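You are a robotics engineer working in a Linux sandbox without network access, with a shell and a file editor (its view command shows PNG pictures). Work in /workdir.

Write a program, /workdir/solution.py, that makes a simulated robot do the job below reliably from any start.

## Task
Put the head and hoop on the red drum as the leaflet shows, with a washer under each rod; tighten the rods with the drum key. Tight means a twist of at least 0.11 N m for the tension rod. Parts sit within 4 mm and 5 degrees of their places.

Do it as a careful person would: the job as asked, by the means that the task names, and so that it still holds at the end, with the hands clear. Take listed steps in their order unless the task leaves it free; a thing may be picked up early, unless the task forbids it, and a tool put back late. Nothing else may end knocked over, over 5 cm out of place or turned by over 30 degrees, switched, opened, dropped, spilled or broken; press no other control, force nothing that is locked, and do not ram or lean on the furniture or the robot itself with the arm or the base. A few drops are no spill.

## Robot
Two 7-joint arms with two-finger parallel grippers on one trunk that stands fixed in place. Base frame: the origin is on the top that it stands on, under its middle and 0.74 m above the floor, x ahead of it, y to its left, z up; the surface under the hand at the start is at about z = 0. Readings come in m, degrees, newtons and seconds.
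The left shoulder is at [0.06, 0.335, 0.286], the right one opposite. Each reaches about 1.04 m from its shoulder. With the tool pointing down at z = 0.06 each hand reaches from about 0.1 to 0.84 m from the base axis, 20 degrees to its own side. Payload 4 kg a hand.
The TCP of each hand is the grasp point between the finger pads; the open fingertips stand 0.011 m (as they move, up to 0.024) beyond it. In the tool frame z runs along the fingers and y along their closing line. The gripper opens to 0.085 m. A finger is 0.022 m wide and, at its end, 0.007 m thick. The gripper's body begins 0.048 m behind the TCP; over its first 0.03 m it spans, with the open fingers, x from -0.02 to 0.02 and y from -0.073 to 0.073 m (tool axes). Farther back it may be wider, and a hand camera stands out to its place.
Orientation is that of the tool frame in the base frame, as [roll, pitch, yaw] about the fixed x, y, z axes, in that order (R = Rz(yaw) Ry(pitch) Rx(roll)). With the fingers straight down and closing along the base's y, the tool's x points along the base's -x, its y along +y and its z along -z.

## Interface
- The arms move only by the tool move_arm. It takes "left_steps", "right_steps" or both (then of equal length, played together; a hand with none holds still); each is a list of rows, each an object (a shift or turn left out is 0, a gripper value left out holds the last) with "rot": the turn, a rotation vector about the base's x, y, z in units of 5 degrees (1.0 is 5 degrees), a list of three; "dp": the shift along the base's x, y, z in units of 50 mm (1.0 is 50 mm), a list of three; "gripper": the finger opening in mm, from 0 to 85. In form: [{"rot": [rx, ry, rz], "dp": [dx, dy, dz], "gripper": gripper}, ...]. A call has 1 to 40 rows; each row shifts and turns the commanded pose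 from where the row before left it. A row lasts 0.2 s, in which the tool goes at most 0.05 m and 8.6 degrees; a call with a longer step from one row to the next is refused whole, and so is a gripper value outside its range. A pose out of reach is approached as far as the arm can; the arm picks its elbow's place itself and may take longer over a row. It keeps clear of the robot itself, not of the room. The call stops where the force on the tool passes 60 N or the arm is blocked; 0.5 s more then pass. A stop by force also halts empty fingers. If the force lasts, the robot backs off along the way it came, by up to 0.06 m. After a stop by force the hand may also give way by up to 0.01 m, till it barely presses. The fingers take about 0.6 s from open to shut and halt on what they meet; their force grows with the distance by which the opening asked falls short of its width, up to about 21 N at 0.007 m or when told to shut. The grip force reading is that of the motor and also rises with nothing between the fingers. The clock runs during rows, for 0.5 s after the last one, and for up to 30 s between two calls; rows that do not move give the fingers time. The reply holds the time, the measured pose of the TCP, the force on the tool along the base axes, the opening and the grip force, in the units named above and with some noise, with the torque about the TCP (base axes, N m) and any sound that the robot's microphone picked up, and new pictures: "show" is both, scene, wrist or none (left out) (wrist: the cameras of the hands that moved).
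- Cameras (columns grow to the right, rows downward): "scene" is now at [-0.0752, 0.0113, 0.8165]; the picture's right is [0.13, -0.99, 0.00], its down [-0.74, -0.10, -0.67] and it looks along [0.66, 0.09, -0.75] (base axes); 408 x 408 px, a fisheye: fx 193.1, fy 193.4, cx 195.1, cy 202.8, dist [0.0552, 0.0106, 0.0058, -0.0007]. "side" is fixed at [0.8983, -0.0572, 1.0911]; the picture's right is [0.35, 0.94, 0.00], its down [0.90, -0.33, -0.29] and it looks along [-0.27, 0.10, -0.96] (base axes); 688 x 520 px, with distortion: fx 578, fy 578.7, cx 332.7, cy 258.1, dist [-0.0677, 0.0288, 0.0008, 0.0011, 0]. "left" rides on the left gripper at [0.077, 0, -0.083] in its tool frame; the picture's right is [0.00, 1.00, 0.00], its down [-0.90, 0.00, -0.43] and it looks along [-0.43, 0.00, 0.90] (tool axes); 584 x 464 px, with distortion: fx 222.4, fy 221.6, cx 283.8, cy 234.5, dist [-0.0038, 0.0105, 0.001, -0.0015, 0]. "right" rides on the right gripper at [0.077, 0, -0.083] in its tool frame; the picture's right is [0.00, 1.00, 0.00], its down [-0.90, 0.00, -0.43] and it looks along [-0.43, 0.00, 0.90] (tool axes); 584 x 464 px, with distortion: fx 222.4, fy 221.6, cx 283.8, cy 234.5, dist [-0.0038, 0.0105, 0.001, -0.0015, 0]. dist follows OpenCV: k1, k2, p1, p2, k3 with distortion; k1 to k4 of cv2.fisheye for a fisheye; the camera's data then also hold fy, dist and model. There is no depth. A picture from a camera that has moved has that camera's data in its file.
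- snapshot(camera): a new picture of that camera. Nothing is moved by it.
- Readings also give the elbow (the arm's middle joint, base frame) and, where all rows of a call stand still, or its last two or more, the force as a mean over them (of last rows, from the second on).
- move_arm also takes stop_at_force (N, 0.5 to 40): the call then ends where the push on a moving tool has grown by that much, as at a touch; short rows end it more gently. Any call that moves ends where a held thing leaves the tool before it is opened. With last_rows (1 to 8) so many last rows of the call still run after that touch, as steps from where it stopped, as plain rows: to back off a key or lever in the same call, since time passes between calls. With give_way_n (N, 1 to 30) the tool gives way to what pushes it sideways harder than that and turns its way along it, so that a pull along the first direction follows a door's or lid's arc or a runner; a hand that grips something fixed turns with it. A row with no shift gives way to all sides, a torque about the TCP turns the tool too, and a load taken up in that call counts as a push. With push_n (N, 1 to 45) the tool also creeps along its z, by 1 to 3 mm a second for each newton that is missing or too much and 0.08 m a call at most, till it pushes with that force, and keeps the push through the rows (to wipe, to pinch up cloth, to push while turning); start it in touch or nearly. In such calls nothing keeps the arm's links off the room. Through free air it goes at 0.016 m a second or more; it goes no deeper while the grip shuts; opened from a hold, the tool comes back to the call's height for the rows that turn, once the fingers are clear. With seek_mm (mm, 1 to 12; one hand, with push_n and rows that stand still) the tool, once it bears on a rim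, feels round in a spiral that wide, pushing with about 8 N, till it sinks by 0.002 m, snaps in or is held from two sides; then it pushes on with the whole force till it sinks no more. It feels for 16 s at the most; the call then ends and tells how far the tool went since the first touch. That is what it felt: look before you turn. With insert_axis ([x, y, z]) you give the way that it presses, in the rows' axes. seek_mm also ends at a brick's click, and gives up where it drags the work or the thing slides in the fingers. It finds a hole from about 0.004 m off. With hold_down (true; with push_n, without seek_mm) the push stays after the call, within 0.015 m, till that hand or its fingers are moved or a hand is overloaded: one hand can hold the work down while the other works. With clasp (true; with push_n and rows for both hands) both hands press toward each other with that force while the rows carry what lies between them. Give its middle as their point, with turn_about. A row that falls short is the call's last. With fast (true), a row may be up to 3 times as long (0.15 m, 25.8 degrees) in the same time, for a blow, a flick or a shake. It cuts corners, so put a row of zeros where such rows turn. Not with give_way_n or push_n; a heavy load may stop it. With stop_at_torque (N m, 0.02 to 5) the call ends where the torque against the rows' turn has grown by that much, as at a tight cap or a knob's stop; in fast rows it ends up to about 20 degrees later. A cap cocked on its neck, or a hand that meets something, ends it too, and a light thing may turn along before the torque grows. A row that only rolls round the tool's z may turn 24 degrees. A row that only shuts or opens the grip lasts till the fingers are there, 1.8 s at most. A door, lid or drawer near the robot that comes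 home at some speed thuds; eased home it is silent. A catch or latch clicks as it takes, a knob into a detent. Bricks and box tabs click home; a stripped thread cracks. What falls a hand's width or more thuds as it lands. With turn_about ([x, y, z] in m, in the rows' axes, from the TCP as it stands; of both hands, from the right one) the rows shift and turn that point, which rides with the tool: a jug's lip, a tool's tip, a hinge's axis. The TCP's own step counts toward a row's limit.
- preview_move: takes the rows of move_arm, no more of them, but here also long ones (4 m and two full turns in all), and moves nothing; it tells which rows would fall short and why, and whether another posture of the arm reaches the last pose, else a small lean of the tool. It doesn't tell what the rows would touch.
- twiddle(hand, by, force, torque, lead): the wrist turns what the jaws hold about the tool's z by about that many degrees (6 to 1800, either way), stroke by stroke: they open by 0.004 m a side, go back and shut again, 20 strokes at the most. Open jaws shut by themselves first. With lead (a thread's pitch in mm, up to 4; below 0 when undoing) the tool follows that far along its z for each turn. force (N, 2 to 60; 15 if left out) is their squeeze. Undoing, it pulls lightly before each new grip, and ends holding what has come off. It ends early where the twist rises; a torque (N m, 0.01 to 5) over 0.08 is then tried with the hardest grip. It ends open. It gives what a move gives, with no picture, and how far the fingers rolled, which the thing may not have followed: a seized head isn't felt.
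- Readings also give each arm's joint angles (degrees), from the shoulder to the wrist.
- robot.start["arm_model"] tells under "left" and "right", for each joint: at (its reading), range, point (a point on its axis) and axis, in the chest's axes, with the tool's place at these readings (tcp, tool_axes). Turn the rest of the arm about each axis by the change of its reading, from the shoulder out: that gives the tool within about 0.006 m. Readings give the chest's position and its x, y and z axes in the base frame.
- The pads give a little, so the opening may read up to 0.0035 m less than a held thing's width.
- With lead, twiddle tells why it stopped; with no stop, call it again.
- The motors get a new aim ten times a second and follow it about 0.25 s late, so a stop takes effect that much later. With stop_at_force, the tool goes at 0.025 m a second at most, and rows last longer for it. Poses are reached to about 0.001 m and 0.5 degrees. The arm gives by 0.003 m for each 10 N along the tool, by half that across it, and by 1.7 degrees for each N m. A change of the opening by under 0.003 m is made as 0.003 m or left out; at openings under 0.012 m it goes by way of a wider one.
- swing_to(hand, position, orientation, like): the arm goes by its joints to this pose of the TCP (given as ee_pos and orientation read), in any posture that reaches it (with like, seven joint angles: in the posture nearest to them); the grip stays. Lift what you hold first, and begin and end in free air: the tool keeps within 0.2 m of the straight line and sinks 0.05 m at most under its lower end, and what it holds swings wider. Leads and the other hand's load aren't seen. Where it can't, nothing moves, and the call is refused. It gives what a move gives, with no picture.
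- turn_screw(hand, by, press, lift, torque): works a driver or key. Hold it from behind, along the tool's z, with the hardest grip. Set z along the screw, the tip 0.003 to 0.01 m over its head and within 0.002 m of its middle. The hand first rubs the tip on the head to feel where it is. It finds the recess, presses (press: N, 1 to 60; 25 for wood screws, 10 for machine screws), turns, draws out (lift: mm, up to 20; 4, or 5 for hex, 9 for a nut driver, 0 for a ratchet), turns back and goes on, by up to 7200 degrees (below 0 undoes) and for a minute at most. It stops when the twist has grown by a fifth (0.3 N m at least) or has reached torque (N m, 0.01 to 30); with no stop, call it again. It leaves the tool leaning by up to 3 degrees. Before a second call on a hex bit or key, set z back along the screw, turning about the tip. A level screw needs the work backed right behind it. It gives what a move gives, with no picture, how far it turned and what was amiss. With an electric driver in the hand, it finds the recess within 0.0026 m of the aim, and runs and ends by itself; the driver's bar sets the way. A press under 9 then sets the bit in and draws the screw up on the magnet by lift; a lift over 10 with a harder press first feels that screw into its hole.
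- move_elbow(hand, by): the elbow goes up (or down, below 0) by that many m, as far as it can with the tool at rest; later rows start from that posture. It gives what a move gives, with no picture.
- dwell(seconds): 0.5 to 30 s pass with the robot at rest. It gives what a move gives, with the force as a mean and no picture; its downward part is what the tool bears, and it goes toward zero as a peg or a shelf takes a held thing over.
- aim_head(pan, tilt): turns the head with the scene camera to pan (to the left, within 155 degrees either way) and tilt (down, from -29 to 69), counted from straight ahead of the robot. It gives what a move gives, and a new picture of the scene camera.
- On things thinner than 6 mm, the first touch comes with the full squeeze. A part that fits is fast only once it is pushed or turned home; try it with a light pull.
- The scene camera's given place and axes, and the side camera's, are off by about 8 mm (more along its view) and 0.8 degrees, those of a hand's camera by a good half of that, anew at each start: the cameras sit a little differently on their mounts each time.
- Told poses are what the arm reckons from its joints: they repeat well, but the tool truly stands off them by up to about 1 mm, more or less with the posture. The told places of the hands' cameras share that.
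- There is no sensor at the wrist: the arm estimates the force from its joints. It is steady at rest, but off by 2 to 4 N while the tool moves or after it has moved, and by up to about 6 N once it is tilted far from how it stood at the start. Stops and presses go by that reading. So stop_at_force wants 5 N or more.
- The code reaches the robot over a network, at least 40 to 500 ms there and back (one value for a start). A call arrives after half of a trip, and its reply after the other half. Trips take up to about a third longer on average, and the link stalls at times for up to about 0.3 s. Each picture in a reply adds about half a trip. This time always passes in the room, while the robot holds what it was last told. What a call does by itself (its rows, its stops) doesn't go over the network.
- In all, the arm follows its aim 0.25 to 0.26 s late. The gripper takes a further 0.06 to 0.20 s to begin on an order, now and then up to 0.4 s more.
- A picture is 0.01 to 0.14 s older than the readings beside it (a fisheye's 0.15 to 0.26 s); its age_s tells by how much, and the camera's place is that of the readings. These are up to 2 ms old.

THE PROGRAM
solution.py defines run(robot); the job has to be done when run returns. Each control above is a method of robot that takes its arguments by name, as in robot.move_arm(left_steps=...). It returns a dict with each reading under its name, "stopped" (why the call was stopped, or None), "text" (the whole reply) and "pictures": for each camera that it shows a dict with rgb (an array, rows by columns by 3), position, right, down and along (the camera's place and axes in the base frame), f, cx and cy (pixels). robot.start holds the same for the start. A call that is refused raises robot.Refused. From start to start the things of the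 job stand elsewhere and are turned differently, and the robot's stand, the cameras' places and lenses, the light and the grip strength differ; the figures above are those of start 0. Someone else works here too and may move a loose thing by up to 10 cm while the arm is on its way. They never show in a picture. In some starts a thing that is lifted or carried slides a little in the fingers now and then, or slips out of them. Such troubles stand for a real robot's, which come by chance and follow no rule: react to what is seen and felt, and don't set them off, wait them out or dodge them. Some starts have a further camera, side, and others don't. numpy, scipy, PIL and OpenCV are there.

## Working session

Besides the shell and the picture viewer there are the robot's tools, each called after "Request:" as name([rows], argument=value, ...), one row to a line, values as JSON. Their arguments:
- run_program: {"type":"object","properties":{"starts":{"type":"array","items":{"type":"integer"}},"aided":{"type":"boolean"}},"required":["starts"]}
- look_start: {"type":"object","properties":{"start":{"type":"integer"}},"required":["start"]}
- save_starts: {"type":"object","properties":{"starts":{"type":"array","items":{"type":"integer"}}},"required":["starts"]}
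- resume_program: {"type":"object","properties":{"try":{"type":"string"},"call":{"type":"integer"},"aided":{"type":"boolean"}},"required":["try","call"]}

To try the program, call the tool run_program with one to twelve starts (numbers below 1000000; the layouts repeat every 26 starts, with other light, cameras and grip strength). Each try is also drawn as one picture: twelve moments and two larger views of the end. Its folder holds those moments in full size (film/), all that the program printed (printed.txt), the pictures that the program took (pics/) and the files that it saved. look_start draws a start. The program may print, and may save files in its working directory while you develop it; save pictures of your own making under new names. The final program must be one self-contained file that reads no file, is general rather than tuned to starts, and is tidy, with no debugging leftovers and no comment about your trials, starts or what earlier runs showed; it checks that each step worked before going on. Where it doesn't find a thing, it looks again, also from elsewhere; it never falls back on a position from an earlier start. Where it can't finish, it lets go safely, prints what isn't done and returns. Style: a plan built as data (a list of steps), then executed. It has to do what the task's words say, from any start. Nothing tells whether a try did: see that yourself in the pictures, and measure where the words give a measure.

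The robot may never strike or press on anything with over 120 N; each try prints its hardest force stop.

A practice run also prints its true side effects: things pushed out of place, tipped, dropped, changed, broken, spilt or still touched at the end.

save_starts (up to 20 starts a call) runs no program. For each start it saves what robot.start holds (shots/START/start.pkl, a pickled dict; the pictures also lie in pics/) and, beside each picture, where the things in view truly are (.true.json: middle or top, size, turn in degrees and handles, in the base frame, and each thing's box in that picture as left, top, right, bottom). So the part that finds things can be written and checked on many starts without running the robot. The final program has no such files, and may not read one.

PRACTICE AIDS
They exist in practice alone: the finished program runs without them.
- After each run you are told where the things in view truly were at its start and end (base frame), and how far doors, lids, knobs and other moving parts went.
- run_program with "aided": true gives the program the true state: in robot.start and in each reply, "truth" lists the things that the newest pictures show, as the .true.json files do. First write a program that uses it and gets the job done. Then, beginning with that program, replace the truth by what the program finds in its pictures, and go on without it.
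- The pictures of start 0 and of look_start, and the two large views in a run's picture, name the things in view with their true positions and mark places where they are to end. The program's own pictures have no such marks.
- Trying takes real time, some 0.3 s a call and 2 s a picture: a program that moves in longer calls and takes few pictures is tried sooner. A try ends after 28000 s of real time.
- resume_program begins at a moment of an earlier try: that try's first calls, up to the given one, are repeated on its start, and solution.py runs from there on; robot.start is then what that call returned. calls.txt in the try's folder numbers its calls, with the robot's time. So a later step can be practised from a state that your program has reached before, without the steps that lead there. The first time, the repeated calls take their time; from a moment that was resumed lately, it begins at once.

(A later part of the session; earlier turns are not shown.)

```bash
cd /workdir && cat src/a_base.py src/b_view.py src/c_rig.py
```

```text
"""Assemble the red drum: head, hoop, four washers, four rods, then tighten with the key.

Lengths are in metres and angles in degrees, in the robot's base frame. Everything is
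found with the two hand cameras, by fitting outlines of the parts to the pictures.
"""
from dataclasses import dataclass
from itertools import product

import cv2
import numpy as np
from scipy.ndimage import gaussian_filter1d
from scipy.optimize import least_squares, minimize
from scipy.spatial.transform import Rotation

UP = np.array([0.0, 0.0, 1.0])

# The robot.
CAMERA_AT, CAMERA_PITCH = np.array([0.077, 0.0, -0.083]), 25.5
FINGER_HALF, WIDE_OPEN = 0.011, 0.085
WRIST, REACH, WRIST_END = 0.309, 0.729, 170.0
CRUISE, USUAL_POSTURE = 0.21, [-35, 20, -30, 80, 10, 80, 0]

# Shapes of the parts. A (radius, height) pair is a circular edge, measured from the part's foot.
SHELL_RIM = ((0.1000, 0.0965), (0.0918, 0.0965))
SHELL_RADIUS, SHELL_TOP = 0.100, 0.100
LUG_CIRCLE, LUG_TOP, LUG_RADIUS, LUG_MOUTH = 0.122, 0.063, 0.0082, 0.0038
HEAD_RING, HEAD_LINE, HEAD_TALL, HEAD_RADIUS = 0.0327, 0.0013, 0.0175, 0.1085
HEAD_ON_STAND, HEAD_SEAT, HOOP_SEAT, HOOP_LOOSE = 0.060, 0.084, 0.083, 0.0847
HOOP_LIP = (0.1092, 0.0283)
HOOP_INNER_TOP, HOOP_INNER_FOOT = (0.1040, 0.0262), (0.1040, 0.0080)
EAR_TOP, EAR_HOLE, EAR_ROUND = 0.0110, 0.0050, 0.0100
LEAFLET_FACE = np.array([(0.0, -0.21, 0.0), (0.0, 0.21, 0.0), (-0.135, 0.21, 0.265), (-0.135, -0.21, 0.265)])
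RACK_TOP, RACK_HALF, RACK_ENDS, RACK_PITCH, KEY_SLOT = 0.030, 0.018, (-0.02, 0.34), 0.038, 0.315
WASHER_RADIUS, WASHER_TALL, WASHER_BORE = 0.0071, 0.008, 0.0030
ROD_LONG, ROD_SQUARE, ROD_COLLAR, ROD_SEAT, ROD_PITCH = 0.060, 0.0051, (0.00545, 0.051), 0.060, 0.00106
KEY_TALL, KEY_WING, KEY_SOCKET = 0.040, (0.046, 0.007, 0.015), 0.008
EAR_SEAT = HOOP_SEAT + EAR_TOP


class Trouble(Exception):
    """A step did not come out as it should."""


# ---------------------------------------------------------------- geometry

def heading(angle):
    """Level unit vector(s) at this angle from the base's x."""
    a = np.radians(angle)
    return np.stack([np.cos(a), np.sin(a), np.zeros_like(a)], -1)


def bearing(vector):
    return float(np.degrees(np.arctan2(vector[1], vector[0])))


def wrap(angle, period=360.0):
    return (angle + period / 2) % period - period / 2


def norm(vector):
    return float(np.linalg.norm(vector))


def level(point, z=0.0):
    return np.array([point[0], point[1], z])


def turn(rotvec):
    return Rotation.from_rotvec(rotvec, degrees=True).as_matrix()


def rotvec(matrix):
    return Rotation.from_matrix(matrix).as_rotvec(degrees=True)


def tool_axes(camera_side, lean=0.0, toward=0.0):
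    """Fingers down, the camera on the side `camera_side`, the wrist leaning `toward` a heading."""
    return turn(lean * heading(toward + 90)) @ turn(camera_side * UP) @ np.diag([1.0, -1.0, -1.0])


def side_and_lean(axes):
    """The camera's side and the lean (a level rotation vector) of tool axes."""
    across = np.cross(-UP, axes[:, 2])
    lean = across / max(norm(across), 1e-9) * np.degrees(np.arctan2(norm(across), -axes[2, 2]))
    return bearing(turn(-lean) @ axes[:, 0]), lean


@dataclass
class Pose:
    """Place and axes of a tool."""
    at: np.ndarray
    axes: np.ndarray

    @property
    def side(self):
        return side_and_lean(self.axes)[0]

    def shifted(self, shift):
        return Pose(self.at + shift, self.axes)

    def turned(self, angle, about):
        spin = turn(angle * UP)
        return Pose(about + spin @ (self.at - about), spin @ self.axes)

    def point(self, in_tool):
        return self.at + np.asarray(in_tool) @ self.axes.T


def pose_with(in_tool, at, axes):
    """The pose that brings a point of the tool to a place."""
    return Pose(np.asarray(at, float) - axes @ in_tool, axes)


def viewpoint(eye, side, pitch=0.0):
    """The camera at `eye`, looking down, or by `pitch` back toward its fingers."""
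    return pose_with(CAMERA_AT, eye, tool_axes(side, pitch - CAMERA_PITCH, side))


def fingertip(opening):
    """How far the fingertips stand beyond the TCP at this opening."""
    return 0.011 + 0.95 * (np.sqrt(0.05715 ** 2 - (opening / 2 - 0.0049) ** 2) - 0.043)


# An outline is an array of rows (x, y, z, tx, ty, tz): points on edges, with their tangents.

def arc(radius, z, count=90, start=0.0, end=360.0, centre=(0.0, 0.0)):
    angles = start + (end - start) * (np.arange(count) + 0.5) / count
    return np.hstack([level(centre, z) + radius * heading(angles), heading(angles + 90)])


def segment(a, b, count=8):
    a, b = np.array(a, float), np.array(b, float)
    points = a + np.outer((np.arange(count) + 0.5) / count, b - a)
    return np.hstack([points, np.tile((b - a) / norm(b - a), (count, 1))])


def post(eye, radius, low, high):
    """The edges of an upright cylinder, as seen from `eye`."""
    toward = bearing(eye)
    sides = [segment(foot + low * UP, foot + high * UP, int((high - low) / 0.0015))
             for foot in radius * heading(toward + np.array([90, -90]))]
    return np.vstack([arc(radius, high, 28), arc(radius, low, 14, toward - 90, toward + 90), *sides])


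def block(eye, size, top, rounding):
    """The silhouette of an upright box with rounded edges, as seen from `eye`."""
    half, centre, edges = np.diag(np.array(size) / 2 - rounding), (top - size[2] / 2) * UP, []
    for k, s, t in product(range(3), (1, -1), (1, -1)):
        along, a, b = half[k], s * half[k - 1], t * half[k - 2]
        sight = eye - centre - a - b
        if (sight @ a) * (sight @ b) < 0:
            out = np.cross(along, sight)
            middle = centre + a + b + rounding * out / norm(out) * np.sign(out @ (a + b))
            edges.append(segment(middle - along, middle + along, 5 + int(size[k] / 0.004)))
    return np.vstack(edges)


def placed(outline, origin, yaw=0.0, tilt=(0.0, 0.0)):
    axes = turn([tilt[0], tilt[1], 0.0]) @ turn(yaw * UP)
    return np.hstack([outline[:, :3] @ axes.T + origin, outline[:, 3:] @ axes.T])


# ---------------------------------------------------------------- pictures

def sample(image, pixels):
    flat = pixels.reshape(-1, 2).astype(np.float32)
    padded = np.resize(flat, (-(-len(flat) // 512), 512, 2))
    values = cv2.remap(image, padded, None, cv2.INTER_LINEAR, borderMode=cv2.BORDER_REPLICATE)
    return values.reshape(-1, *image.shape[2:])[:len(flat)].reshape(pixels.shape[:-1] + image.shape[2:])


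class View:
    """A hand camera's picture with the place it was taken from."""

    def __init__(self, picture, pose, opening, mount):
        self.picture, self.pose, self.opening = picture, pose, opening
        self.rgb = picture["rgb"].astype(np.float32)
        self.log = np.log(self.rgb + 15)
        told = np.array([picture["right"], picture["down"], picture["along"]], float).T
        self.told = np.array(picture["position"], float), Rotation.from_matrix(told).as_matrix()
        self.tensors = {}
        self.remount(mount)
        self.open_sight = self.outside_gripper()

    def remount(self, mount):
        """Correct the told camera pose by a shift and a turn (rad) in the camera's axes."""
        place, axes = self.told
        self.eye = place + axes @ mount[:3]
        self.frame = axes @ Rotation.from_rotvec(mount[3:]).as_matrix()

    def project(self, points):
        c = (points - self.eye) @ self.frame
        depth = np.maximum(c[..., 2], 1e-3)
        x, y = np.clip(c[..., 0] / depth, -3, 3), np.clip(c[..., 1] / depth, -3, 3)
        k1, k2, p1, p2, k3 = self.picture["dist"]
        r2 = x * x + y * y
        flat = np.minimum(r2, 3.2)
        gain = 1 + flat * (k1 + flat * (k2 + flat * k3))
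        u = x * gain + 2 * p1 * x * y + p2 * (r2 + 2 * x * x)
        v = y * gain + p1 * (r2 + 2 * y * y) + 2 * p2 * x * y
        p = self.picture
        return np.stack([p["f"] * u + p["cx"], p["fy"] * v + p["cy"]], -1)

    def outside_gripper(self):
        """Mask of the pixels that the hand's own gripper leaves free."""
        half, tip = self.opening / 2, fingertip(self.opening)
        finger = [(0.0125, half - 0.001, tip + 0.001), (0.0125, half + 0.009, tip + 0.001),
                  (0.0135, half - 0.001, tip - 0.04), (0.0135, half + 0.014, tip - 0.03)]
        links = [(0.02, half, tip - 0.04), (0.015, half + 0.022, tip - 0.036), (0.012, half / 2 + 0.044, -0.03),
                 (0.012, half / 2 + 0.044, -0.065), (0.02, 0.011, -0.056), (0.02, 0.03, -0.07)]
        palm = [(0.019, 0.0, -0.05), (0.019, 0.03, -0.05), (0.035, 0.0, -0.078), (0.035, 0.03, -0.078)]
        mask = np.zeros(self.rgb.shape[:2], np.uint8)
        mask[4:-4, 4:-4] = 1
        for corners in (finger, links, palm):
            for side in (1, -1):
                body = np.array([(x * s, y * side, z) for x, y, z in corners for s in (1, -1)])
                pixels = self.project(self.pose.point(body)).astype(np.int32)
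                cv2.fillConvexPoly(mask, cv2.convexHull(pixels), 0)
        return cv2.erode(mask, np.ones((3, 3), np.uint8)).astype(np.float32)

    def sees(self, points):
        return sample(self.open_sight, self.project(points)) > 0.99

    def trace(self, outline):
        """Pixels of an outline and its unit normals in the picture."""
        pixels = self.project(outline[..., :3])
        along = self.project(outline[..., :3] + 2e-4 * outline[..., 3:]) - pixels
        along /= np.linalg.norm(along, axis=-1, keepdims=True) + 1e-12
        return pixels, np.stack([along[..., 1], -along[..., 0]], -1)

    def tensor(self, blur):
        """Colour structure tensor, scaled so that faint and strong edges count nearly alike."""
        if blur not in self.tensors:
            smooth = cv2.GaussianBlur(self.log, (0, 0), blur)
            gx, gy = (cv2.Scharr(smooth, -1, *d) * (blur + 0.7) / 32 for d in ((1, 0), (0, 1)))
            parts = np.dstack([(gx * gx).sum(2), (gx * gy).sum(2), (gy * gy).sum(2)])
            size = np.sqrt(parts[..., 0] + parts[..., 2])
            floor = 0.04 + 0.6 * cv2.dilate(size, np.ones((3, 3), np.uint8))
            self.tensors[blur] = parts / ((size + 1e-4) * floor)[..., None] * self.open_sight[..., None]
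        return self.tensors[blur]

    def edges(self, outline, blur=0.7):
        """For each outline point, about 1 on an edge that runs its way, and 0 on average elsewhere."""
        pixels, n = self.trace(outline)
        t = sample(self.tensor(blur), pixels)
        across = t[..., 0] * n[..., 0] ** 2 + 2 * t[..., 1] * n[..., 0] * n[..., 1] + t[..., 2] * n[..., 1] ** 2
        whole = t[..., 0] + t[..., 2]
        return across * (across / (whole + 1e-6)) ** 2 - 0.31 * whole

    def colours(self, points):
        return sample(self.rgb, self.project(points))

    def dark_line(self, outline, reach, width):
        """Where a dark line of this width crosses the outline's normals, within `reach` pixels."""
        pixels, normals = self.trace(outline)
        depth = np.median((outline[:, :3] - self.eye) @ self.frame[:, 2])
        blur = np.clip(2.0 * self.picture["f"] * width / depth, 3.5, 10.0)
        steps = np.arange(-reach - 6, reach + 6.01, 0.25)
        across = sample(self.log.mean(2), pixels[:, None] + normals[:, None] * steps[:, None])
        ridge = gaussian_filter1d(across, blur, axis=1, order=2, mode="nearest") * blur ** 2
        rows, best = np.arange(len(ridge)), ridge[:, 26:-26].argmax(1) + 26
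        a, b, c = (ridge[rows, best + k] for k in (-1, 0, 1))
        offset = steps[best] + 0.125 * (a - c) / np.minimum(a - 2 * b + c, -1e-9)
        good = self.sees(outline[:, :3]) & (abs(offset) < reach - 0.6) & (b > 0.01)
        return pixels + normals * offset[:, None], normals, good


def agreement(views, outline_in, blur=0.7):
    """Mean edge response of `outline_in(view)` over the points that the views see."""
    total, count = 0.0, 0
    for view in views:
        outline = outline_in(view)
        total += view.edges(outline, blur).sum()
        count += view.sees(outline[:, :3]).sum()
    return total / max(count, 1)


def fit(views, model, guess, steps, blurs=(1.5, 0.7)):
    """Move `guess` so that the outlines `model(values, view)` lie on edges; also give the match."""
    values, steps = np.array(guess, float), np.array(steps, float)
    for blur in blurs:
        def cost(change):
            moved = values + change * steps
            return -sum(view.edges(model(moved, view), blur).sum() for view in views)
        simplex = np.vstack([np.zeros(len(values)), np.eye(len(values)) * blur])
        found = minimize(cost, simplex[0], method="Nelder-Mead",
                         options={"initial_simplex": simplex, "xatol": 0.03, "fatol": 0.02, "maxfev": 500})
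        values = values + found.x * steps
    return values, agreement(views, lambda view: model(values, view))


def grid(centre, reach, step, z=0.0):
    """Level grid of points within `reach` (one value, or one each for x and y) of a centre."""
    rx, ry = np.broadcast_to(reach, 2)
    xs, ys = (np.arange(-round(r / step), round(r / step) + 1) * step for r in (rx, ry))
    return level(centre, z) + np.stack(np.meshgrid(xs, ys, [0.0], indexing="ij"), -1).reshape(-1, 3)


def search(views, outline, origins, blur, count=1):
    """The origins, well apart and best first, at which an outline meets the most edges."""
    shifts = np.hstack([origins, np.zeros_like(origins)])
    scores = np.concatenate([sum(view.edges(outline + part[:, None], blur).sum(1) for view in views)
                             for part in np.array_split(shifts, -(-len(shifts) // 500))])
    best = []
    for _ in range(count):
        best.append(origins[scores.argmax()])
        scores[np.linalg.norm(origins - best[-1], axis=1) < 0.012] = -np.inf
    return best


def unhidden(outline, view, centre, discs):
    """The outline without the points that level discs (radius, z) around `centre` hide from a view."""
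    points, keep = outline[:, :3], np.ones(len(outline), bool)
    for radius, z in discs:
        crossing = points + (view.eye - points) * ((z - points[:, 2]) / (view.eye[2] - points[:, 2]))[:, None]
        keep &= (points[:, 2] > z - 0.0005) | (np.linalg.norm(crossing[:, :2] - centre[:2], axis=1) > radius)
    return outline[keep]


# ---------------------------------------------------------------- room and arms

def gripper_points(opening):
    """Points on the hull of a gripper and its camera, in the tool's axes."""
    half, tip = opening / 2, fingertip(opening)
    profile = [(0.011, half, tip), (0.011, half + 0.007, tip), (0.011, half, tip - 0.012),
               (0.011, half + 0.008, tip - 0.012), (0.011, half, tip - 0.024), (0.0135, half + 0.012, tip - 0.024),
               (0.0135, half + 0.018, tip - 0.038), (0.0195, half + 0.004, tip - 0.042),
               (0.0195, half + 0.004, tip - 0.056), (0.0195, half / 2 + 0.04, -0.042),
               (0.02, 0.0, -0.048), (0.02, 0.015, -0.048), (0.02, 0.03, -0.048), (0.02, 0.073, -0.06),
               (0.038, 0.0, -0.078), (0.032, 0.03, -0.078), (0.02, 0.073, -0.078),
               (0.045, 0.0, -0.14), (0.032, 0.032, -0.14)]
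    hull = [(x * s, y * side, z) for x, y, z in profile for s in (1, 0, -1) for side in (1, -1)]
    camera = [(x, y, z) for x, z in ((0.058, -0.09), (0.096, -0.072), (0.107, -0.095)) for y in (-0.022, 0, 0.022)]
    return np.array(hull + camera)


def from_post(points, centre, radius, top):
    """Distance of points from an upright cylinder; below 0 inside it."""
    out, up = np.linalg.norm(points[..., :2] - centre[:2], axis=-1) - radius, points[..., 2] - top
    return np.hypot(np.maximum(out, 0), np.maximum(up, 0)) + np.minimum(np.maximum(out, up), 0)


def from_box(points, centre, axes, half):
    beyond = abs((points - centre) @ axes) - half
    return np.linalg.norm(np.maximum(beyond, 0), axis=-1) + np.minimum(beyond.max(-1), 0)


def between(start, end, step, step_turn, extra_turn=0.0):
    """Poses from `start` to `end`; the turn about the vertical may go the long way round."""
    (side0, lean0), (side1, lean1) = side_and_lean(start.axes), side_and_lean(end.axes)
    swing = wrap(side1 - side0) + extra_turn
    count = int(np.ceil(max(norm(end.at - start.at) / step, np.hypot(swing, 1.3 * norm(lean1 - lean0)) / step_turn, 1)))
    return [Pose(start.at + (end.at - start.at) * u, turn(lean0 + (lean1 - lean0) * u) @ tool_axes(side0 + swing * u))
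            for u in np.arange(1, count + 1) / count]


def row(shift=(0.0, 0.0, 0.0), spin=(0.0, 0.0, 0.0)):
    return {"dp": [float(x) / 0.05 for x in shift], "rot": [float(x) / 5 for x in spin]}


class Rig:
    """The robot, with its newest readings."""

    def __init__(self, robot):
        self.robot, self.readings = robot, robot.start
        self.left, self.right = self.hands = [Hand(self, name) for name in ("left", "right")]

    def call(self, control, **arguments):
        try:
            self.readings = getattr(self.robot, control)(**arguments)
        except self.robot.Refused as refusal:
            raise Trouble(f"the robot refused a move ({refusal})") from refusal
        for hand in self.hands:
            hand.check_aim()
        return self.readings["stopped"]

    def play(self, paths, opening=None, **options):
        """Take each hand through its poses, in step; tell why it stopped early, if it did."""
        count = max(map(len, paths.values()))
        for first in range(0, count, 40):
            steps = {}
            for hand, poses in paths.items():
                poses = [hand.aim] + (poses + poses[-1:] * count)[first:min(first + 40, count)]
                if norm(poses[1].at - poses[0].at) > 0.049:
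                    raise Trouble(f"the {hand.name} hand fell behind on its way")
                rows = [row(b.at - a.at, rotvec(b.axes @ a.axes.T)) for a, b in zip(poses, poses[1:])]
                if opening is not None:
                    rows[0]["gripper"] = 1000 * min(opening, WIDE_OPEN)
                steps[hand.name + "_steps"], hand.aim = rows, poses[-1]
            stopped = self.call("move_arm", **steps, **options)
            if stopped:
                for hand in paths:
                    hand.aim = hand.pose
                return stopped
        return None

    def move(self, goals, step=0.04, opening=None, **options):
        paths = {hand: between(hand.aim, goal, step, 8.0) for hand, goal in goals.items()}
        return self.play(paths, opening, **options)


class Hand:
    """One arm with its gripper and camera."""

    def __init__(self, rig, name):
        self.rig, self.name, self.outward = rig, name, 1 if name == "left" else -1
        model, chest = rig.readings["arm_model"][name], np.array(rig.readings["chest position"])
        self.zero, self.limits = np.array(model["at"]), np.array(model["range"])[:, 1]
        self.pivots, self.hinges = np.array(model["point"]) + chest, np.array(model["axis"])
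        self.hinges /= np.linalg.norm(self.hinges, axis=1, keepdims=True)
        self.home = Pose(np.array(model["tcp"]) + chest, Rotation.from_matrix(np.array(model["tool_axes"]).T).as_matrix())
        self.shoulder = self.pivots[1]
        self.mount, self.braced = np.zeros(6), False
        self.aim = self.pose

    def read(self, what):
        return np.array(self.rig.readings[f"{self.name}_{what}"], float)

    @property
    def pose(self):
        return Pose(self.read("ee_pos"), Rotation.from_euler("xyz", self.read("orientation"), degrees=True).as_matrix())

    @property
    def opening(self):
        return float(self.read("grip_width"))

    @property
    def wrist(self):
        """The last joint's angle, counted so that it grows as the tool rolls clockwise."""
        return self.outward * float(self.read("joint angles")[6])

    def check_aim(self):
        """Rows count from the commanded pose, which the robot resets where the arm fell short of it."""
        pose = self.pose
        if norm(pose.at - self.aim.at) > (0.015 if self.braced else 0.005) or norm(rotvec(pose.axes @ self.aim.axes.T)) > 2.5:
            self.aim = pose

    def spare_reach(self, pose):
        return REACH - norm(pose.at - WRIST * pose.axes[:, 2] - self.shoulder)

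    def within_reach(self, pose):
        """The pose, drawn level toward the shoulder as far as needed."""
        wrist = pose.at - WRIST * pose.axes[:, 2] - self.shoulder
        excess = norm(wrist[:2]) - np.sqrt(max(REACH ** 2 - wrist[2] ** 2, 0.0))
        return pose.shifted(-max(excess, 0.0) * heading(bearing(wrist)))

    def wrist_angles(self, poses):
        """The last joint's angle at each pose of a path, foreseen from the arm's model."""
        q, angles = self.read("joint angles"), []
        for pose in poses:
            for _ in range(3):
                spin, shift, pivots, hinges = np.eye(3), np.zeros(3), [], []
                for pivot, hinge, joint in zip(self.pivots, self.hinges, turn(self.hinges * (q - self.zero)[:, None])):
                    pivots.append(spin @ pivot + shift)
                    hinges.append(spin @ hinge)
                    shift, spin = shift + spin @ (pivot - joint @ pivot), spin @ joint
                at, hinges = spin @ self.home.at + shift, np.array(hinges)
                error = np.r_[pose.at - at, 0.3 * np.radians(rotvec(pose.axes @ (spin @ self.home.axes).T))]
                jacobian = np.vstack([np.cross(hinges, at - pivots).T, 0.3 * hinges.T])
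                q = q + np.degrees(jacobian.T @ np.linalg.solve(jacobian @ jacobian.T + 1e-4 * np.eye(6), error))
                q[3] = max(q[3], 3.0)
            angles.append(q[6])
        return np.array(angles)

    def route(self, goal, height=0.0, then=()):
        """Up to `height`, across, and down to the goal, turning the way that the wrist allows."""
        start = self.aim
        height = height if norm(level(goal.at - start.at)) > 0.065 or abs(wrap(goal.side - start.side)) > 15 else min(height, max(start.at[2], goal.at[2]))
        rise, over = (pose.shifted(max(height - pose.at[2], 0.0) * UP) for pose in (start, goal))
        up = between(start, rise, 0.03, 8.0) + [rise] if rise.at[2] > start.at[2] + 0.001 else []
        down = [over] + between(over, goal, 0.025, 8.0) if over.at[2] > goal.at[2] + 0.001 else []
        ways = [[self.within_reach(pose) for pose in up + between(rise, over, 0.04, 8.0, extra) + down]
                for extra in (0.0, 360.0, -360.0) if abs(wrap(goal.side - start.side) + extra) < 365]
        return min(ways, key=lambda way: len(way) + 10 * max(abs(self.wrist_angles(way + list(then))).max(), 176))

    def travel(self, goal, height=0.0, opening=None, then=()):
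        way = self.route(goal, height, then)
        stopped = self.rig.play({self: way + way[-1:] * 2}, opening)
        if stopped:
            raise Trouble(f"the {self.name} hand was stopped on its way ({stopped})")
        if norm(self.pose.at - way[-1].at) > 0.02:
            raise Trouble(f"the {self.name} hand did not get there")
        self.rebase()

    def rebase(self):
        """In free air, count the next rows from where the tool really is."""
        if norm(self.pose.at - self.aim.at) > 0.0012:
            self.aim = Pose(self.pose.at, self.aim.axes)

    def move(self, goal, step=0.04, opening=None, **options):
        return self.rig.move({self: goal}, step, opening, **options)

    def rise(self, by, step=0.01, **options):
        return self.move(self.within_reach(self.aim.shifted(by * UP)), step, **options)

    def settle(self, goal, tip, within=0.0005):
        """Bring a point of the tool to its place by the readings; a small hop each time frees the joints."""
        for _ in range(3):
            error = goal.point(tip) - self.pose.point(tip)
            if norm(error[:2]) < within and abs(error[2]) < 0.001:
                break
            aim = Pose(self.aim.at + (error if norm(error) > 0.002 else 0.6 * error), goal.axes)
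            hop = aim.shifted(0.002 * UP)
            self.rig.play({self: between(self.aim, hop, 0.01, 4.0) + [hop, aim]})

    def feel(self, goal, force=6.0, step=0.002):
        """Go gently toward a pose; tell whether something was touched."""
        return bool(self.move(goal, step, stop_at_force=force))

    def grip(self, opening):
        self.rig.play({self: [self.aim]}, opening)
        return self.opening

    def look(self):
        picture = self.rig.robot.snapshot(camera=self.name)["pictures"][self.name]
        return View(picture, self.pose, self.opening, self.mount)

    def look_from(self, pose, height=CRUISE, opening=None):
        self.travel(pose, height, opening)
        return self.look()

    def park(self):
        goal = Pose(np.array([0.45, 0.42 * self.outward, 0.28]), tool_axes(0.0))
        if norm(self.aim.at - goal.at) > 0.01:
            self.travel(goal, CRUISE)

    def unwind(self):
        """Swing an arm whose shoulder is turned far round into the usual posture."""
        if abs(self.read("joint angles")[0]) > 90:
            goal = Pose(np.array([0.50, 0.42 * self.outward, 0.38]), tool_axes(0.0))
            self.travel(goal, goal.at[2])
            self.rig.call("swing_to", hand=self.name, position=goal.at.tolist(), orientation=[180, 0, 0], like=USUAL_POSTURE)
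            self.aim = self.pose
```

```bash
cd /workdir && cat src/d_find.py src/e_job.py src/f_clasp.py
```

```text
# ---------------------------------------------------------------- finding the large things

RING = arc(HEAD_RING, 0.0, 120)
HEAD = np.vstack([arc(HEAD_RADIUS, 0.0, 40), arc(HEAD_RADIUS, 0.008, 40)])
SHELL = np.vstack([arc(*edge, 72) for edge in SHELL_RIM])
HOOP = np.vstack([arc(*edge) for edge in (HOOP_LIP, HOOP_INNER_TOP, HOOP_INNER_FOOT)])
LUG = np.vstack([arc(radius, LUG_TOP, count, centre=(LUG_CIRCLE, 0.0)) for radius, count in ((LUG_RADIUS, 24), (LUG_MOUTH, 16))])
EAR = np.vstack([arc(EAR_HOLE, EAR_TOP, 20, centre=(LUG_CIRCLE, 0.0)),
                 arc(EAR_ROUND, EAR_TOP, 14, -60, 60, (LUG_CIRCLE, 0.0)),
                 *(segment((0.1280, 0.0087 * s, EAR_TOP), (0.1130, 0.0180 * s, EAR_TOP), 10) for s in (1, -1))])
LEAFLET = np.vstack([segment(a, b, 24) for a, b in zip(LEAFLET_FACE, np.roll(LEAFLET_FACE, 1, 0))])
RACK = np.vstack([*(segment((x, -0.015, RACK_TOP), (x, KEY_SLOT + 0.015, RACK_TOP), 30) for x in (-RACK_HALF, RACK_HALF)),
                  *(segment((-RACK_HALF, y, RACK_TOP), (RACK_HALF, y, RACK_TOP), 8) for y in RACK_ENDS),
                  *(arc(WASHER_RADIUS, RACK_TOP + WASHER_TALL, 12, centre=(0.0, k * RACK_PITCH)) for k in range(4))])
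WORKPLACE = (0.52, 0.0), (0.26, 0.52)


@dataclass
class Spot:
    """Where a thing stands: the middle of its foot, its turn, and its tilt as a level rotation vector."""
    at: np.ndarray
    yaw: float = 0.0
    tilt: tuple = (0.0, 0.0)

    def put(self, outline):
        return placed(outline, self.at, self.yaw, self.tilt)


def ring_points(view, guess, reach):
    """The head's printed ring in one view: its middle, and the pixels found on it with their normals."""
    grey = view.log.mean(2)
    darker = np.clip(cv2.GaussianBlur(grey, (0, 0), 3.0) - cv2.GaussianBlur(grey, (0, 0), 1.0), -0.03, 0.03)
    origins = np.vstack([grid(guess, reach, 0.0015, guess[2] + lift) for lift in np.arange(-3, 4) * 0.004])
    centre = origins[sample(darker * view.open_sight, view.project(RING[::3, :3] + origins[:, None])).sum(1).argmax()]
    values = np.r_[centre, 0.0, 0.0]
    for width in (6.0, 2.5):
        pixels, normals, good = view.dark_line(placed(RING, values[:3], 0.0, values[3:]), width, HEAD_LINE)
        if good.sum() < 30:
            return None

        def misses(trial):
            return ((view.project(placed(RING, trial[:3], 0.0, trial[3:])[:, :3]) - pixels) * normals).sum(1)[good]
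        values = least_squares(lambda trial: np.r_[misses(trial), 0.1 * trial[3:]], values,
                               loss="cauchy", f_scale=width / 10, x_scale=[1e-3] * 3 + [1.0] * 2).x
    seen = view.sees(placed(RING, values[:3])[:, :3]).sum()
    good[good] = abs(misses(values)) < 0.4
    if good.sum() < max(30, 0.7 * seen):
        return None
    return values[:3], pixels[good], normals[good], RING[good, :3]


def find_ring(view, guess, reach=0.012):
    found = ring_points(view, guess, reach)
    return None if found is None else found[0]


def solve_mount(views, ring):
    """How the camera really sits on its hand, from views of the ring; also the ring's middle."""
    seen = [(view, *found) for view in views if (found := ring_points(view, ring, 0.025))]
    if len(seen) < len(views) - 1:
        raise Trouble("the ring on the head was not seen")

    def misses(values):
        parts = [values[:3] / 0.02, values[3:6] / 0.04]
        for view, _, pixels, normals, points in seen:
            view.remount(values[:6])
            parts.append(((view.project(points + level(values[6:], ring[2])) - pixels) * normals).sum(1))
        return np.concatenate(parts)
    result = least_squares(misses, np.r_[np.zeros(6), ring[:2]], loss="soft_l1", f_scale=0.3, x_scale=1e-3)
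    if np.sqrt(np.mean(result.fun ** 2)) > 0.45:
        raise Trouble("the views of the ring disagree")
    return result.x[:6], level(result.x[6:], ring[2])


def find_round(views, outline, origins, accept, least):
    """The best place for a round outline that `accept(view, place)` agrees with."""
    found = []
    for origin in search(views, outline[::3], origins, 2.0, 6):
        shift, match = fit(views, lambda values, view: placed(outline, origin + level(values)), (0, 0), (0.002, 0.002))
        place = origin + level(shift)
        seen = max(view.sees(outline[:, :3] + place).mean() for view in views)
        if match > least and seen > 0.5 and any(accept(view, place) for view in views):
            found.append((match, place))
    return max(found, key=lambda pair: pair[0])[1] if found else None


def find_head(view, z, region=WORKPLACE):
    """The middle of the ring on a head whose foot is at about this height."""
    def has_ring(view, place):
        return find_ring(view, place + HEAD_TALL * UP) is not None
    place = find_round([view], HEAD, grid(*region, 0.004, z), has_ring, 0.1)
    return None if place is None else find_ring(view, place + HEAD_TALL * UP)


def find_shell(views, region=WORKPLACE):
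    def wooden(view, place):
        rim = arc(SHELL_RADIUS - 0.004, SHELL_TOP - 0.001)[:, :3] + place
        red, _, blue = view.colours(rim[view.sees(rim)]).T
        return len(red) > 30 and np.mean(red > 1.15 * blue) > 0.8
    return find_round(views, SHELL, grid(*region, 0.004), wooden, 0.3)


def find_turn(views, spot, outline, discs, yaws):
    """The turn, among `yaws`, at which four like outlines round a centre meet edges; also the match."""
    four = np.vstack([placed(outline, np.zeros(3), 90 * k) for k in range(4)])

    def model(values, view):
        return unhidden(placed(four, spot.at, values[0], spot.tilt), view, spot.at, discs)
    scores = [sum(view.edges(model([yaw], view), 1.0).sum() for view in views) for yaw in yaws]
    (yaw,), match = fit(views, model, [yaws[int(np.argmax(scores))]], [0.4], (0.7,))
    return yaw, match


def find_lugs(views, centre, discs=((SHELL_RADIUS, SHELL_TOP - 0.003),), yaws=np.arange(0, 90, 0.5)):
    yaw, match = find_turn(views, Spot(level(centre)), LUG, discs, yaws)
    return yaw if match > 0.2 else None


def fit_hoop(views, guess, blurs=(1.5, 0.7)):
    """A hoop's place and tilt, from near a guess; also the match."""
    values, match = fit(views, lambda values, view: placed(HOOP, values[:3], 0.0, values[3:]),
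                        np.r_[guess.at, guess.tilt], (0.001, 0.001, 0.001, 0.5, 0.5), blurs)
    return Spot(values[:3], guess.yaw, tuple(values[3:])), match


def refit_hoop(views, guess, reach, slant):
    """The hoop, up to `reach` from a guess and tilted by up to `slant` more; None if it is not there."""
    origins = np.vstack([grid(guess.at, reach, 0.003, guess.at[2] + lift) for lift in (-0.005, 0.0, 0.005)])
    tilts = grid(guess.tilt, slant, 4.0)[:, :2]
    guesses = [Spot(search(views, placed(HOOP[::3], np.zeros(3), 0.0, tilt), origins, 2.5)[0], guess.yaw, tilt) for tilt in tilts]
    guesses.sort(key=lambda spot: -agreement(views, lambda view: spot.put(HOOP), 2.5))
    hoop, match = max((fit_hoop(views, spot, (2.5, 1.5, 0.7)) for spot in guesses[:3]), key=lambda pair: pair[1])
    return hoop if match > 0.5 else None


def resting_hoop(views, guess):
    """A hoop that rests near a place: lying level at that height, or else caught and tilted."""
    origin, = search(views, HOOP, grid(guess, 0.006, 0.001, guess[2]), 1.0)
    shift, match = fit(views, lambda values, view: placed(HOOP, origin + level(values)), (0, 0), (0.001, 0.001), (0.7,))
    return Spot(origin + level(shift)) if match > 0.5 else refit_hoop(views, Spot(guess), 0.009, 8.0)


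def find_ears(views, hoop, yaws=np.arange(0, 90, 0.5), least=0.2):
    yaw, match = find_turn(views, hoop, EAR, [(HOOP_LIP[0], hoop.at[2] + HOOP_LIP[1])], yaws)
    return yaw if match > least else None


def find_flat_hoop(views, origins):
    return find_round(views, HOOP, origins, lambda view, place: True, 0.3)


def find_hoop(views, drum):
    """The middle of a hoop that lies on the table, or else on the drum."""
    on_table = grid(*WORKPLACE, 0.004)
    on_table = on_table[np.linalg.norm(on_table[:, :2] - drum[:2], axis=1) > 0.19]
    place = find_flat_hoop(views, on_table)
    return find_flat_hoop(views, grid(drum, 0.03, 0.003, HOOP_SEAT + 0.005)) if place is None else place


def find_straight(views, outline, region, yaws, step, least):
    """Place and turn of a thing with straight edges that stands on the table."""
    def model(values, view):
        return placed(outline, level(values), values[2])
    tries = [fit(views, model, np.r_[origin[:2], yaw], (0.002, 0.002, 0.5), (2.5, 1.0))
             for yaw in yaws for origin in search(views, placed(outline[::2], np.zeros(3), yaw), grid(*region, step), 3.0, 2)]
    values, match = max(tries, key=lambda pair: sum(view.edges(model(pair[0], view), 1.0).sum() for view in views))
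    return Spot(level(values), values[2]) if match > least else None


def find_leaflet(views):
    return find_straight(views, LEAFLET, ((0.32, 0.0), (0.16, 0.26)), np.arange(-21, 22, 3), 0.008, 0.3)


def find_rack(views):
    """The rack, by the place of its first washer."""
    return find_straight(views, RACK, ((0.62, -0.16), (0.16, 0.16)), np.arange(-8, 9, 2), 0.004, 0.3)


# ---------------------------------------------------------------- what is known of the workplace

class Job:
    """The robot and what it has found out so far."""

    def __init__(self, robot):
        self.rig = Rig(robot)
        self.left, self.right = self.rig.hands
        self.leaflet = self.rack = self.drum = self.head = None
        self.ring = None  # the middle of the ring on the head, once the head is on the shell
        self.clasp = self.held = None
        self.drum_shape = [(SHELL_RADIUS, SHELL_TOP)]
        self.lug_top = LUG_TOP
        self.washers, self.rods = {}, {}
        self.key, self.key_on, self.key_flip = None, None, 0.0

    def station(self, index):
        """Heading of a lug from the drum's middle."""
        return self.drum.yaw + 90 * index

    def lug(self, index, z=0.0):
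        return level(self.drum.at, z) + LUG_CIRCLE * heading(self.station(index))

    def slot(self, along):
        """A place on the rack's middle line, measured from the first washer."""
        return self.rack.at + along * heading(self.rack.yaw + 90)

    def clearance(self, points, drum=True, rack=True):
        """The least distance of these points from the things that must not be bumped."""
        face = self.leaflet.put(np.hstack([LEAFLET_FACE, LEAFLET_FACE]))[:, :3]
        width, slope = face[1] - face[0], face[3] - face[0]
        axes = np.array([width / norm(width), slope / norm(slope), np.cross(width, slope) / norm(np.cross(width, slope))]).T
        gaps = [from_box(points, face.mean(0), axes, np.array([norm(width), norm(slope), 0.0]) / 2)]
        if drum:
            gaps += [from_post(points, self.drum.at, radius, top) for radius, top in self.drum_shape]
            gaps += [from_post(points, self.lug(k), EAR_ROUND, self.lug_top) for k in range(4)]
        if rack:
            gaps += [from_post(points, self.slot(along), RACK_HALF + 0.004, RACK_TOP + (0.04 if along > 0.14 else 0.008))
                     for along in np.arange(*RACK_ENDS, 0.015)]
        return float(np.min(gaps))

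    def alone(self, hand):
        """This hand, with the other one out of its way."""
        for other in self.rig.hands:
            if other is not hand:
                other.park()
        return hand

    def nearest(self, pose):
        return max(self.rig.hands, key=lambda hand: hand.spare_reach(pose))


def seek(hand, stations, finder, what):
    """Look from one station after another until the finder has a result."""
    views = []
    for pose in stations:
        views.append(hand.look_from(pose, min(pose.at[2], 0.3)))
        found = finder(views[-2:])
        if found is not None:
            return found
    raise Trouble(f"{what} was not found")


def overviews(hand, first_y):
    """High viewpoints over the workplace, beginning near a given side of it."""
    ys = sorted((-0.22, 0.0, 0.22), key=lambda y: abs(y - first_y))
    return [viewpoint((x, y, z), side * -hand.outward) for x, z, side in ((0.46, 0.44, 20), (0.42, 0.46, 75))
            for y in ys if y * hand.outward > -0.1]


def above(centre, hand, z, count=3):
    """Viewpoints straight over a round thing, with the fingers on different sides."""
    away = bearing(centre - hand.shoulder)
    return [viewpoint(level(centre, z) - 0.015 * heading(away + a), away + a) for a in (35, -45, 0)[:count]]


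def around(centre, hand):
    """Viewpoints over the drum's edge, from which its lugs show beside the head."""
    away = bearing(centre - hand.shoulder)
    return [viewpoint(level(centre, 0.32) + 0.11 * heading(away + a), away + a / 3) for a in (90, 180, -90)]


def calibrate(hand, ring):
    """Measure how the camera sits on its hand by turning it over the head's ring; give the ring's middle."""
    away = bearing(ring - hand.shoulder)
    stations = [(100, 0.10, 0.0), (0, 0.10, 0.0), (-100, 0.10, 0.0), (-100, 0.045, 0.0), (0, 0.045, 0.0),
                (0, 0.07, -0.06), (100, 0.045, 0.0), (100, 0.07, -0.06), (100, 0.07, 0.03)]
    views = [hand.look_from(Pose(ring + up * UP + out * heading(away + a), tool_axes(away + a)), CRUISE if k == 0 else 0.0, WIDE_OPEN)
             for k, (a, up, out) in enumerate(stations)]
    hand.mount, ring = solve_mount(views, ring)
    return ring


def locate_head(job):
    def on_stand(views):
        return find_head(views[-1], HEAD_ON_STAND)
    job.head = Spot(level(seek(job.alone(job.right), overviews(job.right, -0.22), on_stand, "the head"), HEAD_ON_STAND))


def measure_right_camera(job):
    job.head.at = calibrate(job.alone(job.right), job.head.at + HEAD_TALL * UP) - HEAD_TALL * UP


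def locate_furnishings(job):
    hand = job.alone(job.right)
    stations = [viewpoint(eye, side) for eye, side in (((0.42, -0.16, 0.46), 80), ((0.42, 0.10, 0.46), 70),
                                                       ((0.50, 0.0, 0.44), 20), ((0.38, -0.05, 0.46), 100))]

    def both(views):
        found = (find_leaflet(views), find_rack(views), find_shell(views)) if len(views) > 1 else (None,)
        return None if any(thing is None for thing in found) else found
    job.leaflet, job.rack, shell = seek(hand, stations, both, "the leaflet, the rack or the shell")
    job.drum = Spot(shell)


def locate_shell(job):
    """The bare shell and its lugs, from straight above; if it is no longer there, look for it."""
    hand = job.alone(job.right)
    for _ in range(3):
        views = [hand.look_from(pose, CRUISE, WIDE_OPEN) for pose in above(job.drum.at, hand, 0.335, 2)]
        centre = find_shell(views, (job.drum.at, 0.016))
        yaw = None if centre is None else find_lugs(views, centre)
        if yaw is not None:
            job.drum, job.ring = Spot(centre, yaw), level(centre, HEAD_SEAT + HEAD_TALL)
            return
        job.drum = Spot(seek(hand, overviews(hand, 0.0), find_shell, "the shell"))
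    raise Trouble("the shell's lugs were not found")


def locate_drum(job, hand):
    """The drum with the head on it, looked for anew; what stands on it has moved with it."""
    ring = seek(hand, overviews(hand, job.drum.at[1]), lambda views: find_head(views[-1], HEAD_SEAT, (job.drum.at, 0.16)), "the drum")
    views = [hand.look_from(pose, CRUISE) for pose in above(ring, hand, 0.335, 2)]
    rings = [found for view in views if (found := find_ring(view, level(ring, job.ring[2]))) is not None]
    if not rings:
        raise Trouble("the drum is no longer where it was")
    centre, yaws = level(np.mean(rings, 0)), job.drum.yaw + np.arange(-45, 45, 0.5)
    if norm(centre - level(job.ring)) < 0.003:
        return
    if job.lug_top == EAR_SEAT:
        yaw = find_ears(views, Spot(centre + HOOP_SEAT * UP), yaws, 0.06)
    else:
        yaw = find_lugs(views + [hand.look_from(pose, CRUISE) for pose in around(centre, hand)], centre, job.drum_shape, yaws)
    if yaw is None:
        raise Trouble("the drum's lugs were not found")
    for part in [*job.washers.values(), *job.rods.values(), *[job.key] * (job.key_on is not None)]:
        part.at, part.yaw = centre + turn((yaw - job.drum.yaw) * UP) @ (part.at - job.drum.at), part.yaw + yaw - job.drum.yaw
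    job.drum, job.ring = Spot(centre, yaw), level(centre, job.ring[2])


# ---------------------------------------------------------------- head and hoop, carried between both hands

CLASP_OPENING, CLASP_LEAN, CLASP_FORCE = 0.040, 15.0, 12.0
CLASP_TOUCH = np.array([FINGER_HALF, 0.0, fingertip(CLASP_OPENING) - 0.0105])


@dataclass
class Rim:
    """The edge by which a round part is clasped, and the height at which the part is carried."""
    radius: float
    z: float
    tall: float
    carried: float


HEAD_RIM, HOOP_RIM = Rim(HEAD_RADIUS, 0.0, 0.018, SHELL_TOP + 0.028), Rim(*HOOP_LIP, 0.030, HEAD_SEAT + HEAD_TALL + 0.018)


def clasp_poses(job, rim, part, azimuth, gap=0.0):
    """Each hand with the edges of its two fingers against the rim, the left one at this heading."""
    out, tilt = np.sqrt(rim.radius ** 2 - (CLASP_OPENING / 2) ** 2) + gap, turn([*part.tilt, 0.0])
    return {hand: pose_with(CLASP_TOUCH, part.at + tilt @ (rim.z * UP + out * heading(a)), tilt @ tool_axes(a + 180, CLASP_LEAN, a))
            for hand, a in ((job.left, azimuth), (job.right, azimuth + 180))}


def choose_clasp(job, rim, part, spins):
    """The heading to take a part by and the turn to give it, for the most room and reach."""
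    hull, seat = gripper_points(CLASP_OPENING), Spot(level(job.drum.at, HEAD_SEAT))

    def room(spot, azimuth):
        poses = clasp_poses(job, rim, spot, azimuth, 0.008)
        gaps = [job.clearance(pose.point(hull), drum=norm(level(spot.at - seat.at)) > 0.03) for pose in poses.values()]
        reach = [hand.spare_reach(pose.shifted((rim.carried - spot.at[2]) * UP)) + 0.02 for hand, pose in poses.items()]
        return min(*gaps, *reach, 0.03)

    def awkward(azimuth, spin):
        over_ear = rim is HOOP_RIM and 4 < abs(wrap(azimuth - part.yaw, 90)) < 22
        return 0.00004 * abs(azimuth - bearing(part.at) - 90) + 0.00002 * abs(spin) + 0.008 * over_ear
    options = [(min(room(part, a), room(seat, a + spin)), a, spin) for a in range(20, 165, 5) for spin in spins if 40 <= a + spin <= 150]
    margin, azimuth, spin = max(options, key=lambda option: option[0] - awkward(*option[1:]))
    if margin < 0.002:
        raise Trouble("there is no room for the hands")
    return azimuth, spin


class Clasp:
    """A round part squeezed between the two hands."""

    def __init__(self, job, rim, part, spins):
        self.job, self.rig, self.rim, self.part = job, job.rig, rim, part
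        self.azimuth, self.spin = choose_clasp(job, rim, part, spins)
        self.spun = 0.0

    def poses(self, gap):
        return clasp_poses(self.job, self.rim, self.part, self.azimuth, gap)

    def hover(self):
        poses = self.poses(0.007)
        for hand in sorted(poses, key=lambda hand: -hand.outward * self.part.at[1]):
            hand.travel(poses[hand].shifted((self.rim.tall - self.rim.z + 0.03) * UP), CRUISE, CLASP_OPENING)

    def close(self):
        if self.rig.move(self.poses(0.007), 0.005, stop_at_force=8):
            raise Trouble("a hand met something beside the part")
        gap = -0.004
        self.job.left.braced = self.job.right.braced = True
        while True:
            self.rig.move(self.poses(gap), 0.003)
            lack = CLASP_FORCE - self.squeeze()
            if lack < 1.5:
                self.job.clasp = self
                return
            gap -= min(lack / 2500, 0.002)
            if gap < -0.013:
                raise Trouble("the hands found nothing between them")

    def squeeze(self):
        self.rig.call("dwell", seconds=0.5)
        push = self.job.left.read("contact_force") - self.job.right.read("contact_force")
        return float(push @ heading(self.azimuth + self.spun)) / 2

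    def where(self):
        """The middle of the part's foot: the four fingers centre the part between them."""
        return np.mean([hand.pose.point(CLASP_TOUCH) for hand in self.rig.hands], 0) - self.rim.z * UP

    def carry(self, shift, spin=0.0, tilt=(0.0, 0.0), step=0.012, **options):
        """Shift the part, and turn it about the middle of its foot."""
        pivot, swing = self.where(), np.array([tilt[0], tilt[1], spin])
        count = int(np.ceil(max(norm(shift) / step, norm(swing) / 2.5, 2)))
        shares = np.r_[0.3, np.ones(count - 1), 0.3].cumsum() / (count - 0.4)
        paths = {hand: [Pose(pivot + u * shift + turn(u * swing) @ (hand.aim.at - pivot), turn(u * swing) @ hand.aim.axes)
                        for u in [*shares, 1.0, 1.0]] for hand in self.rig.hands}
        self.spun += spin
        return self.rig.play(paths, **options)

    def carry_over(self, place, spin):
        """Up to the carrying height, and across to a place."""
        for goal, angle, step in ((self.where(), 0.0, 0.008), (place, spin, 0.012)):
            stopped = self.carry(level(goal, self.rim.carried) - self.where(), angle, step=step)
            if stopped:
                raise Trouble(f"the hands were stopped while carrying ({stopped})")
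            if self.squeeze() < 0.4 * CLASP_FORCE:
                self.job.clasp = None
                raise Trouble("the part slipped from the hands")

    def lower(self, by, force):
        return self.carry(-by * UP, step=0.003, stop_at_force=force)

    def open(self):
        self.rig.move({hand: hand.aim.shifted(0.015 * heading(self.azimuth + self.spun + 90 - 90 * hand.outward))
                       for hand in self.rig.hands}, 0.003)
        self.job.left.braced = self.job.right.braced = False
        self.job.clasp = None
        self.rig.move({hand: hand.aim.shifted(0.05 * UP) for hand in self.rig.hands}, 0.015)
        self.rig.call("dwell", seconds=0.5)

    def put_back(self):
        self.carry_over(self.part.at, -self.spun)
        self.lower(self.where()[2] - self.part.at[2], 10)
        self.open()


def on_drum(job, part):
    return norm(level(part.at - job.drum.at)) < 0.03


def relocate_head(job):
    """The head, on its stand or wherever else it has come to lie."""
    def anywhere(views):
        return next((ring for z in (HEAD_ON_STAND, SHELL_TOP - 0.01, 0.0) if (ring := find_head(views[-1], z)) is not None), None)
    hand = job.alone(job.right)
    ring = seek(hand, overviews(hand, -0.22), anywhere, "the head")
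    return Spot(seek(hand, above(ring, hand, ring[2] + 0.17), lambda views: find_ring(views[-1], ring, 0.02), "the head's ring")
                - HEAD_TALL * UP)


def press_head(job, side):
    """Ease a head that has caught on the shell's edge home with the open fingers."""
    hand = job.alone(job.right)
    touch = pose_with(fingertip(WIDE_OPEN) * UP, job.ring, tool_axes(side))
    hand.travel(touch.shifted(0.02 * UP), CRUISE, WIDE_OPEN)
    hand.feel(touch.shifted(-0.003 * UP), 12, 0.004)
    hand.travel(touch.shifted(0.04 * UP))


def fit_head(job):
    head, job.head = job.head or relocate_head(job), None
    if not on_drum(job, head):
        locate_shell(job)
    clasp = Clasp(job, HEAD_RIM, head, (0, -15, -30, -45, 15, 30))
    clasp.hover()
    ring = find_ring(job.right.look(), head.at + HEAD_TALL * UP)
    if ring is None:
        raise Trouble("the head is no longer where it was")
    head.at = level(ring, head.at[2])
    clasp.close()
    clasp.carry_over(job.drum.at, clasp.spin)
    for attempt in range(4):
        ring = find_ring(job.right.look(), clasp.where() + HEAD_TALL * UP)
        if ring is None:
            raise Trouble("the head is not seen between the hands")
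        if norm(level(job.ring - ring)) < 0.0008 or attempt == 3:
            break
        clasp.carry(level(job.ring - ring), step=0.005)
    if clasp.lower(ring[2] - job.ring[2] - 0.001, 10) and clasp.where()[2] > HEAD_SEAT + 0.008:
        raise Trouble("the head does not go over the shell")
    clasp.open()
    for attempt in range(3):
        ring = find_ring(job.right.look(), job.ring)
        if ring is None or norm(level(ring - job.ring)) > 0.006 or attempt == 2 and ring[2] > job.ring[2] + 0.0013:
            raise Trouble("the head does not sit on the shell")
        if ring[2] <= job.ring[2] + 0.0013:
            break
        press_head(job, clasp.azimuth + clasp.spun + 90 * attempt)
    job.ring = level(ring, job.ring[2])
    job.drum_shape.append((HEAD_RADIUS, HEAD_SEAT + 0.008))


def measure_left_camera(job):
    calibrate(job.alone(job.left), job.ring)


def locate_hoop(job):
    """The hoop with its ears, on the table or loosely on the drum."""
    hand = job.alone(job.left)
    centre = seek(hand, overviews(hand, 0.22), lambda views: find_hoop(views[-1:], job.drum.at), "the hoop")
    views = [hand.look_from(pose, CRUISE) for pose in above(centre, hand, centre[2] + 0.27, 2)]
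    centre = find_flat_hoop(views, grid(centre, 0.012, 0.003, centre[2]))
    yaw = None if centre is None else find_ears(views, Spot(centre), least=0.15)
    if yaw is None:
        raise Trouble("the hoop's ears were not found")
    return Spot(centre, yaw)


def views_of_drum(job):
    """What both cameras see, each of them measuring against the head's ring."""
    views = [hand.look() for hand in job.rig.hands]
    rings = [find_ring(view, job.ring) for view in views]
    if all(ring is None for ring in rings):
        raise Trouble("the drum is no longer where it was")
    for view, ring in zip(views, rings):
        view.eye = view.eye if ring is None else view.eye + job.ring - ring
    return views


def with_ears(job, views, hoop):
    if hoop is None:
        raise Trouble("the hoop is not seen over the drum")
    yaw = find_ears(views, hoop, job.drum.yaw + np.arange(-8, 8.1, 0.5), 0.15)
    return Spot(hoop.at, job.drum.yaw if yaw is None else yaw, hoop.tilt)


def set_hoop(job, hoop):
    """Clasp the hoop, line its ears up with the lugs and lower it; give where it then lies."""
    clasp = Clasp(job, HOOP_RIM, hoop, wrap(job.drum.yaw - hoop.yaw, 90) + np.array([-90, 0, 90]))
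    clasp.hover()
    seen = resting_hoop([hand.look() for hand in job.rig.hands], level(hoop.at, HOOP_LOOSE * on_drum(job, hoop)))
    if seen is None or norm(level(seen.at - hoop.at)) > 0.008:
        raise Trouble("the hoop is no longer where it was")
    hoop.at, hoop.tilt = seen.at, seen.tilt
    clasp.close()
    clasp.carry_over(job.drum.at, clasp.spin)
    for attempt in range(5):
        views = views_of_drum(job)
        hoop = with_ears(job, views, refit_hoop(views, Spot(clasp.where()), 0.006, 8.0))
        shift, spin = level(job.drum.at, job.ring[2] + 0.007) - hoop.at, job.drum.yaw - hoop.yaw
        if norm(shift[:2]) < 0.001 and abs(shift[2]) < 0.003 and norm(hoop.tilt) < 1.0 and abs(spin) < 0.7 or attempt == 4:
            break
        clasp.carry(shift, 0.8 * spin, -0.7 * np.array(hoop.tilt), 0.005)
    clasp.lower(hoop.at[2] - HOOP_LOOSE, 14)
    clasp.open()
    views = views_of_drum(job)
    return with_ears(job, views, resting_hoop(views, level(job.drum.at, HOOP_LOOSE)))


def fit_hoop_on(job):
    hoop = locate_hoop(job)
    for tolerance in (0.003, 0.0035, 0.0045):
        hoop = set_hoop(job, hoop)
        off = max(norm(level(hoop.at) + LUG_CIRCLE * heading(hoop.yaw + 90 * k) - job.lug(k)) for k in range(4))
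        if off < tolerance and hoop.at[2] < HOOP_LOOSE + 0.002 and norm(hoop.tilt) < 2.2:
            job.drum_shape += [(0.112, EAR_SEAT), (HOOP_LIP[0], HOOP_SEAT + HOOP_RIM.tall)]
            job.lug_top = EAR_SEAT
            return
    raise Trouble("the hoop does not sit on the head")
```

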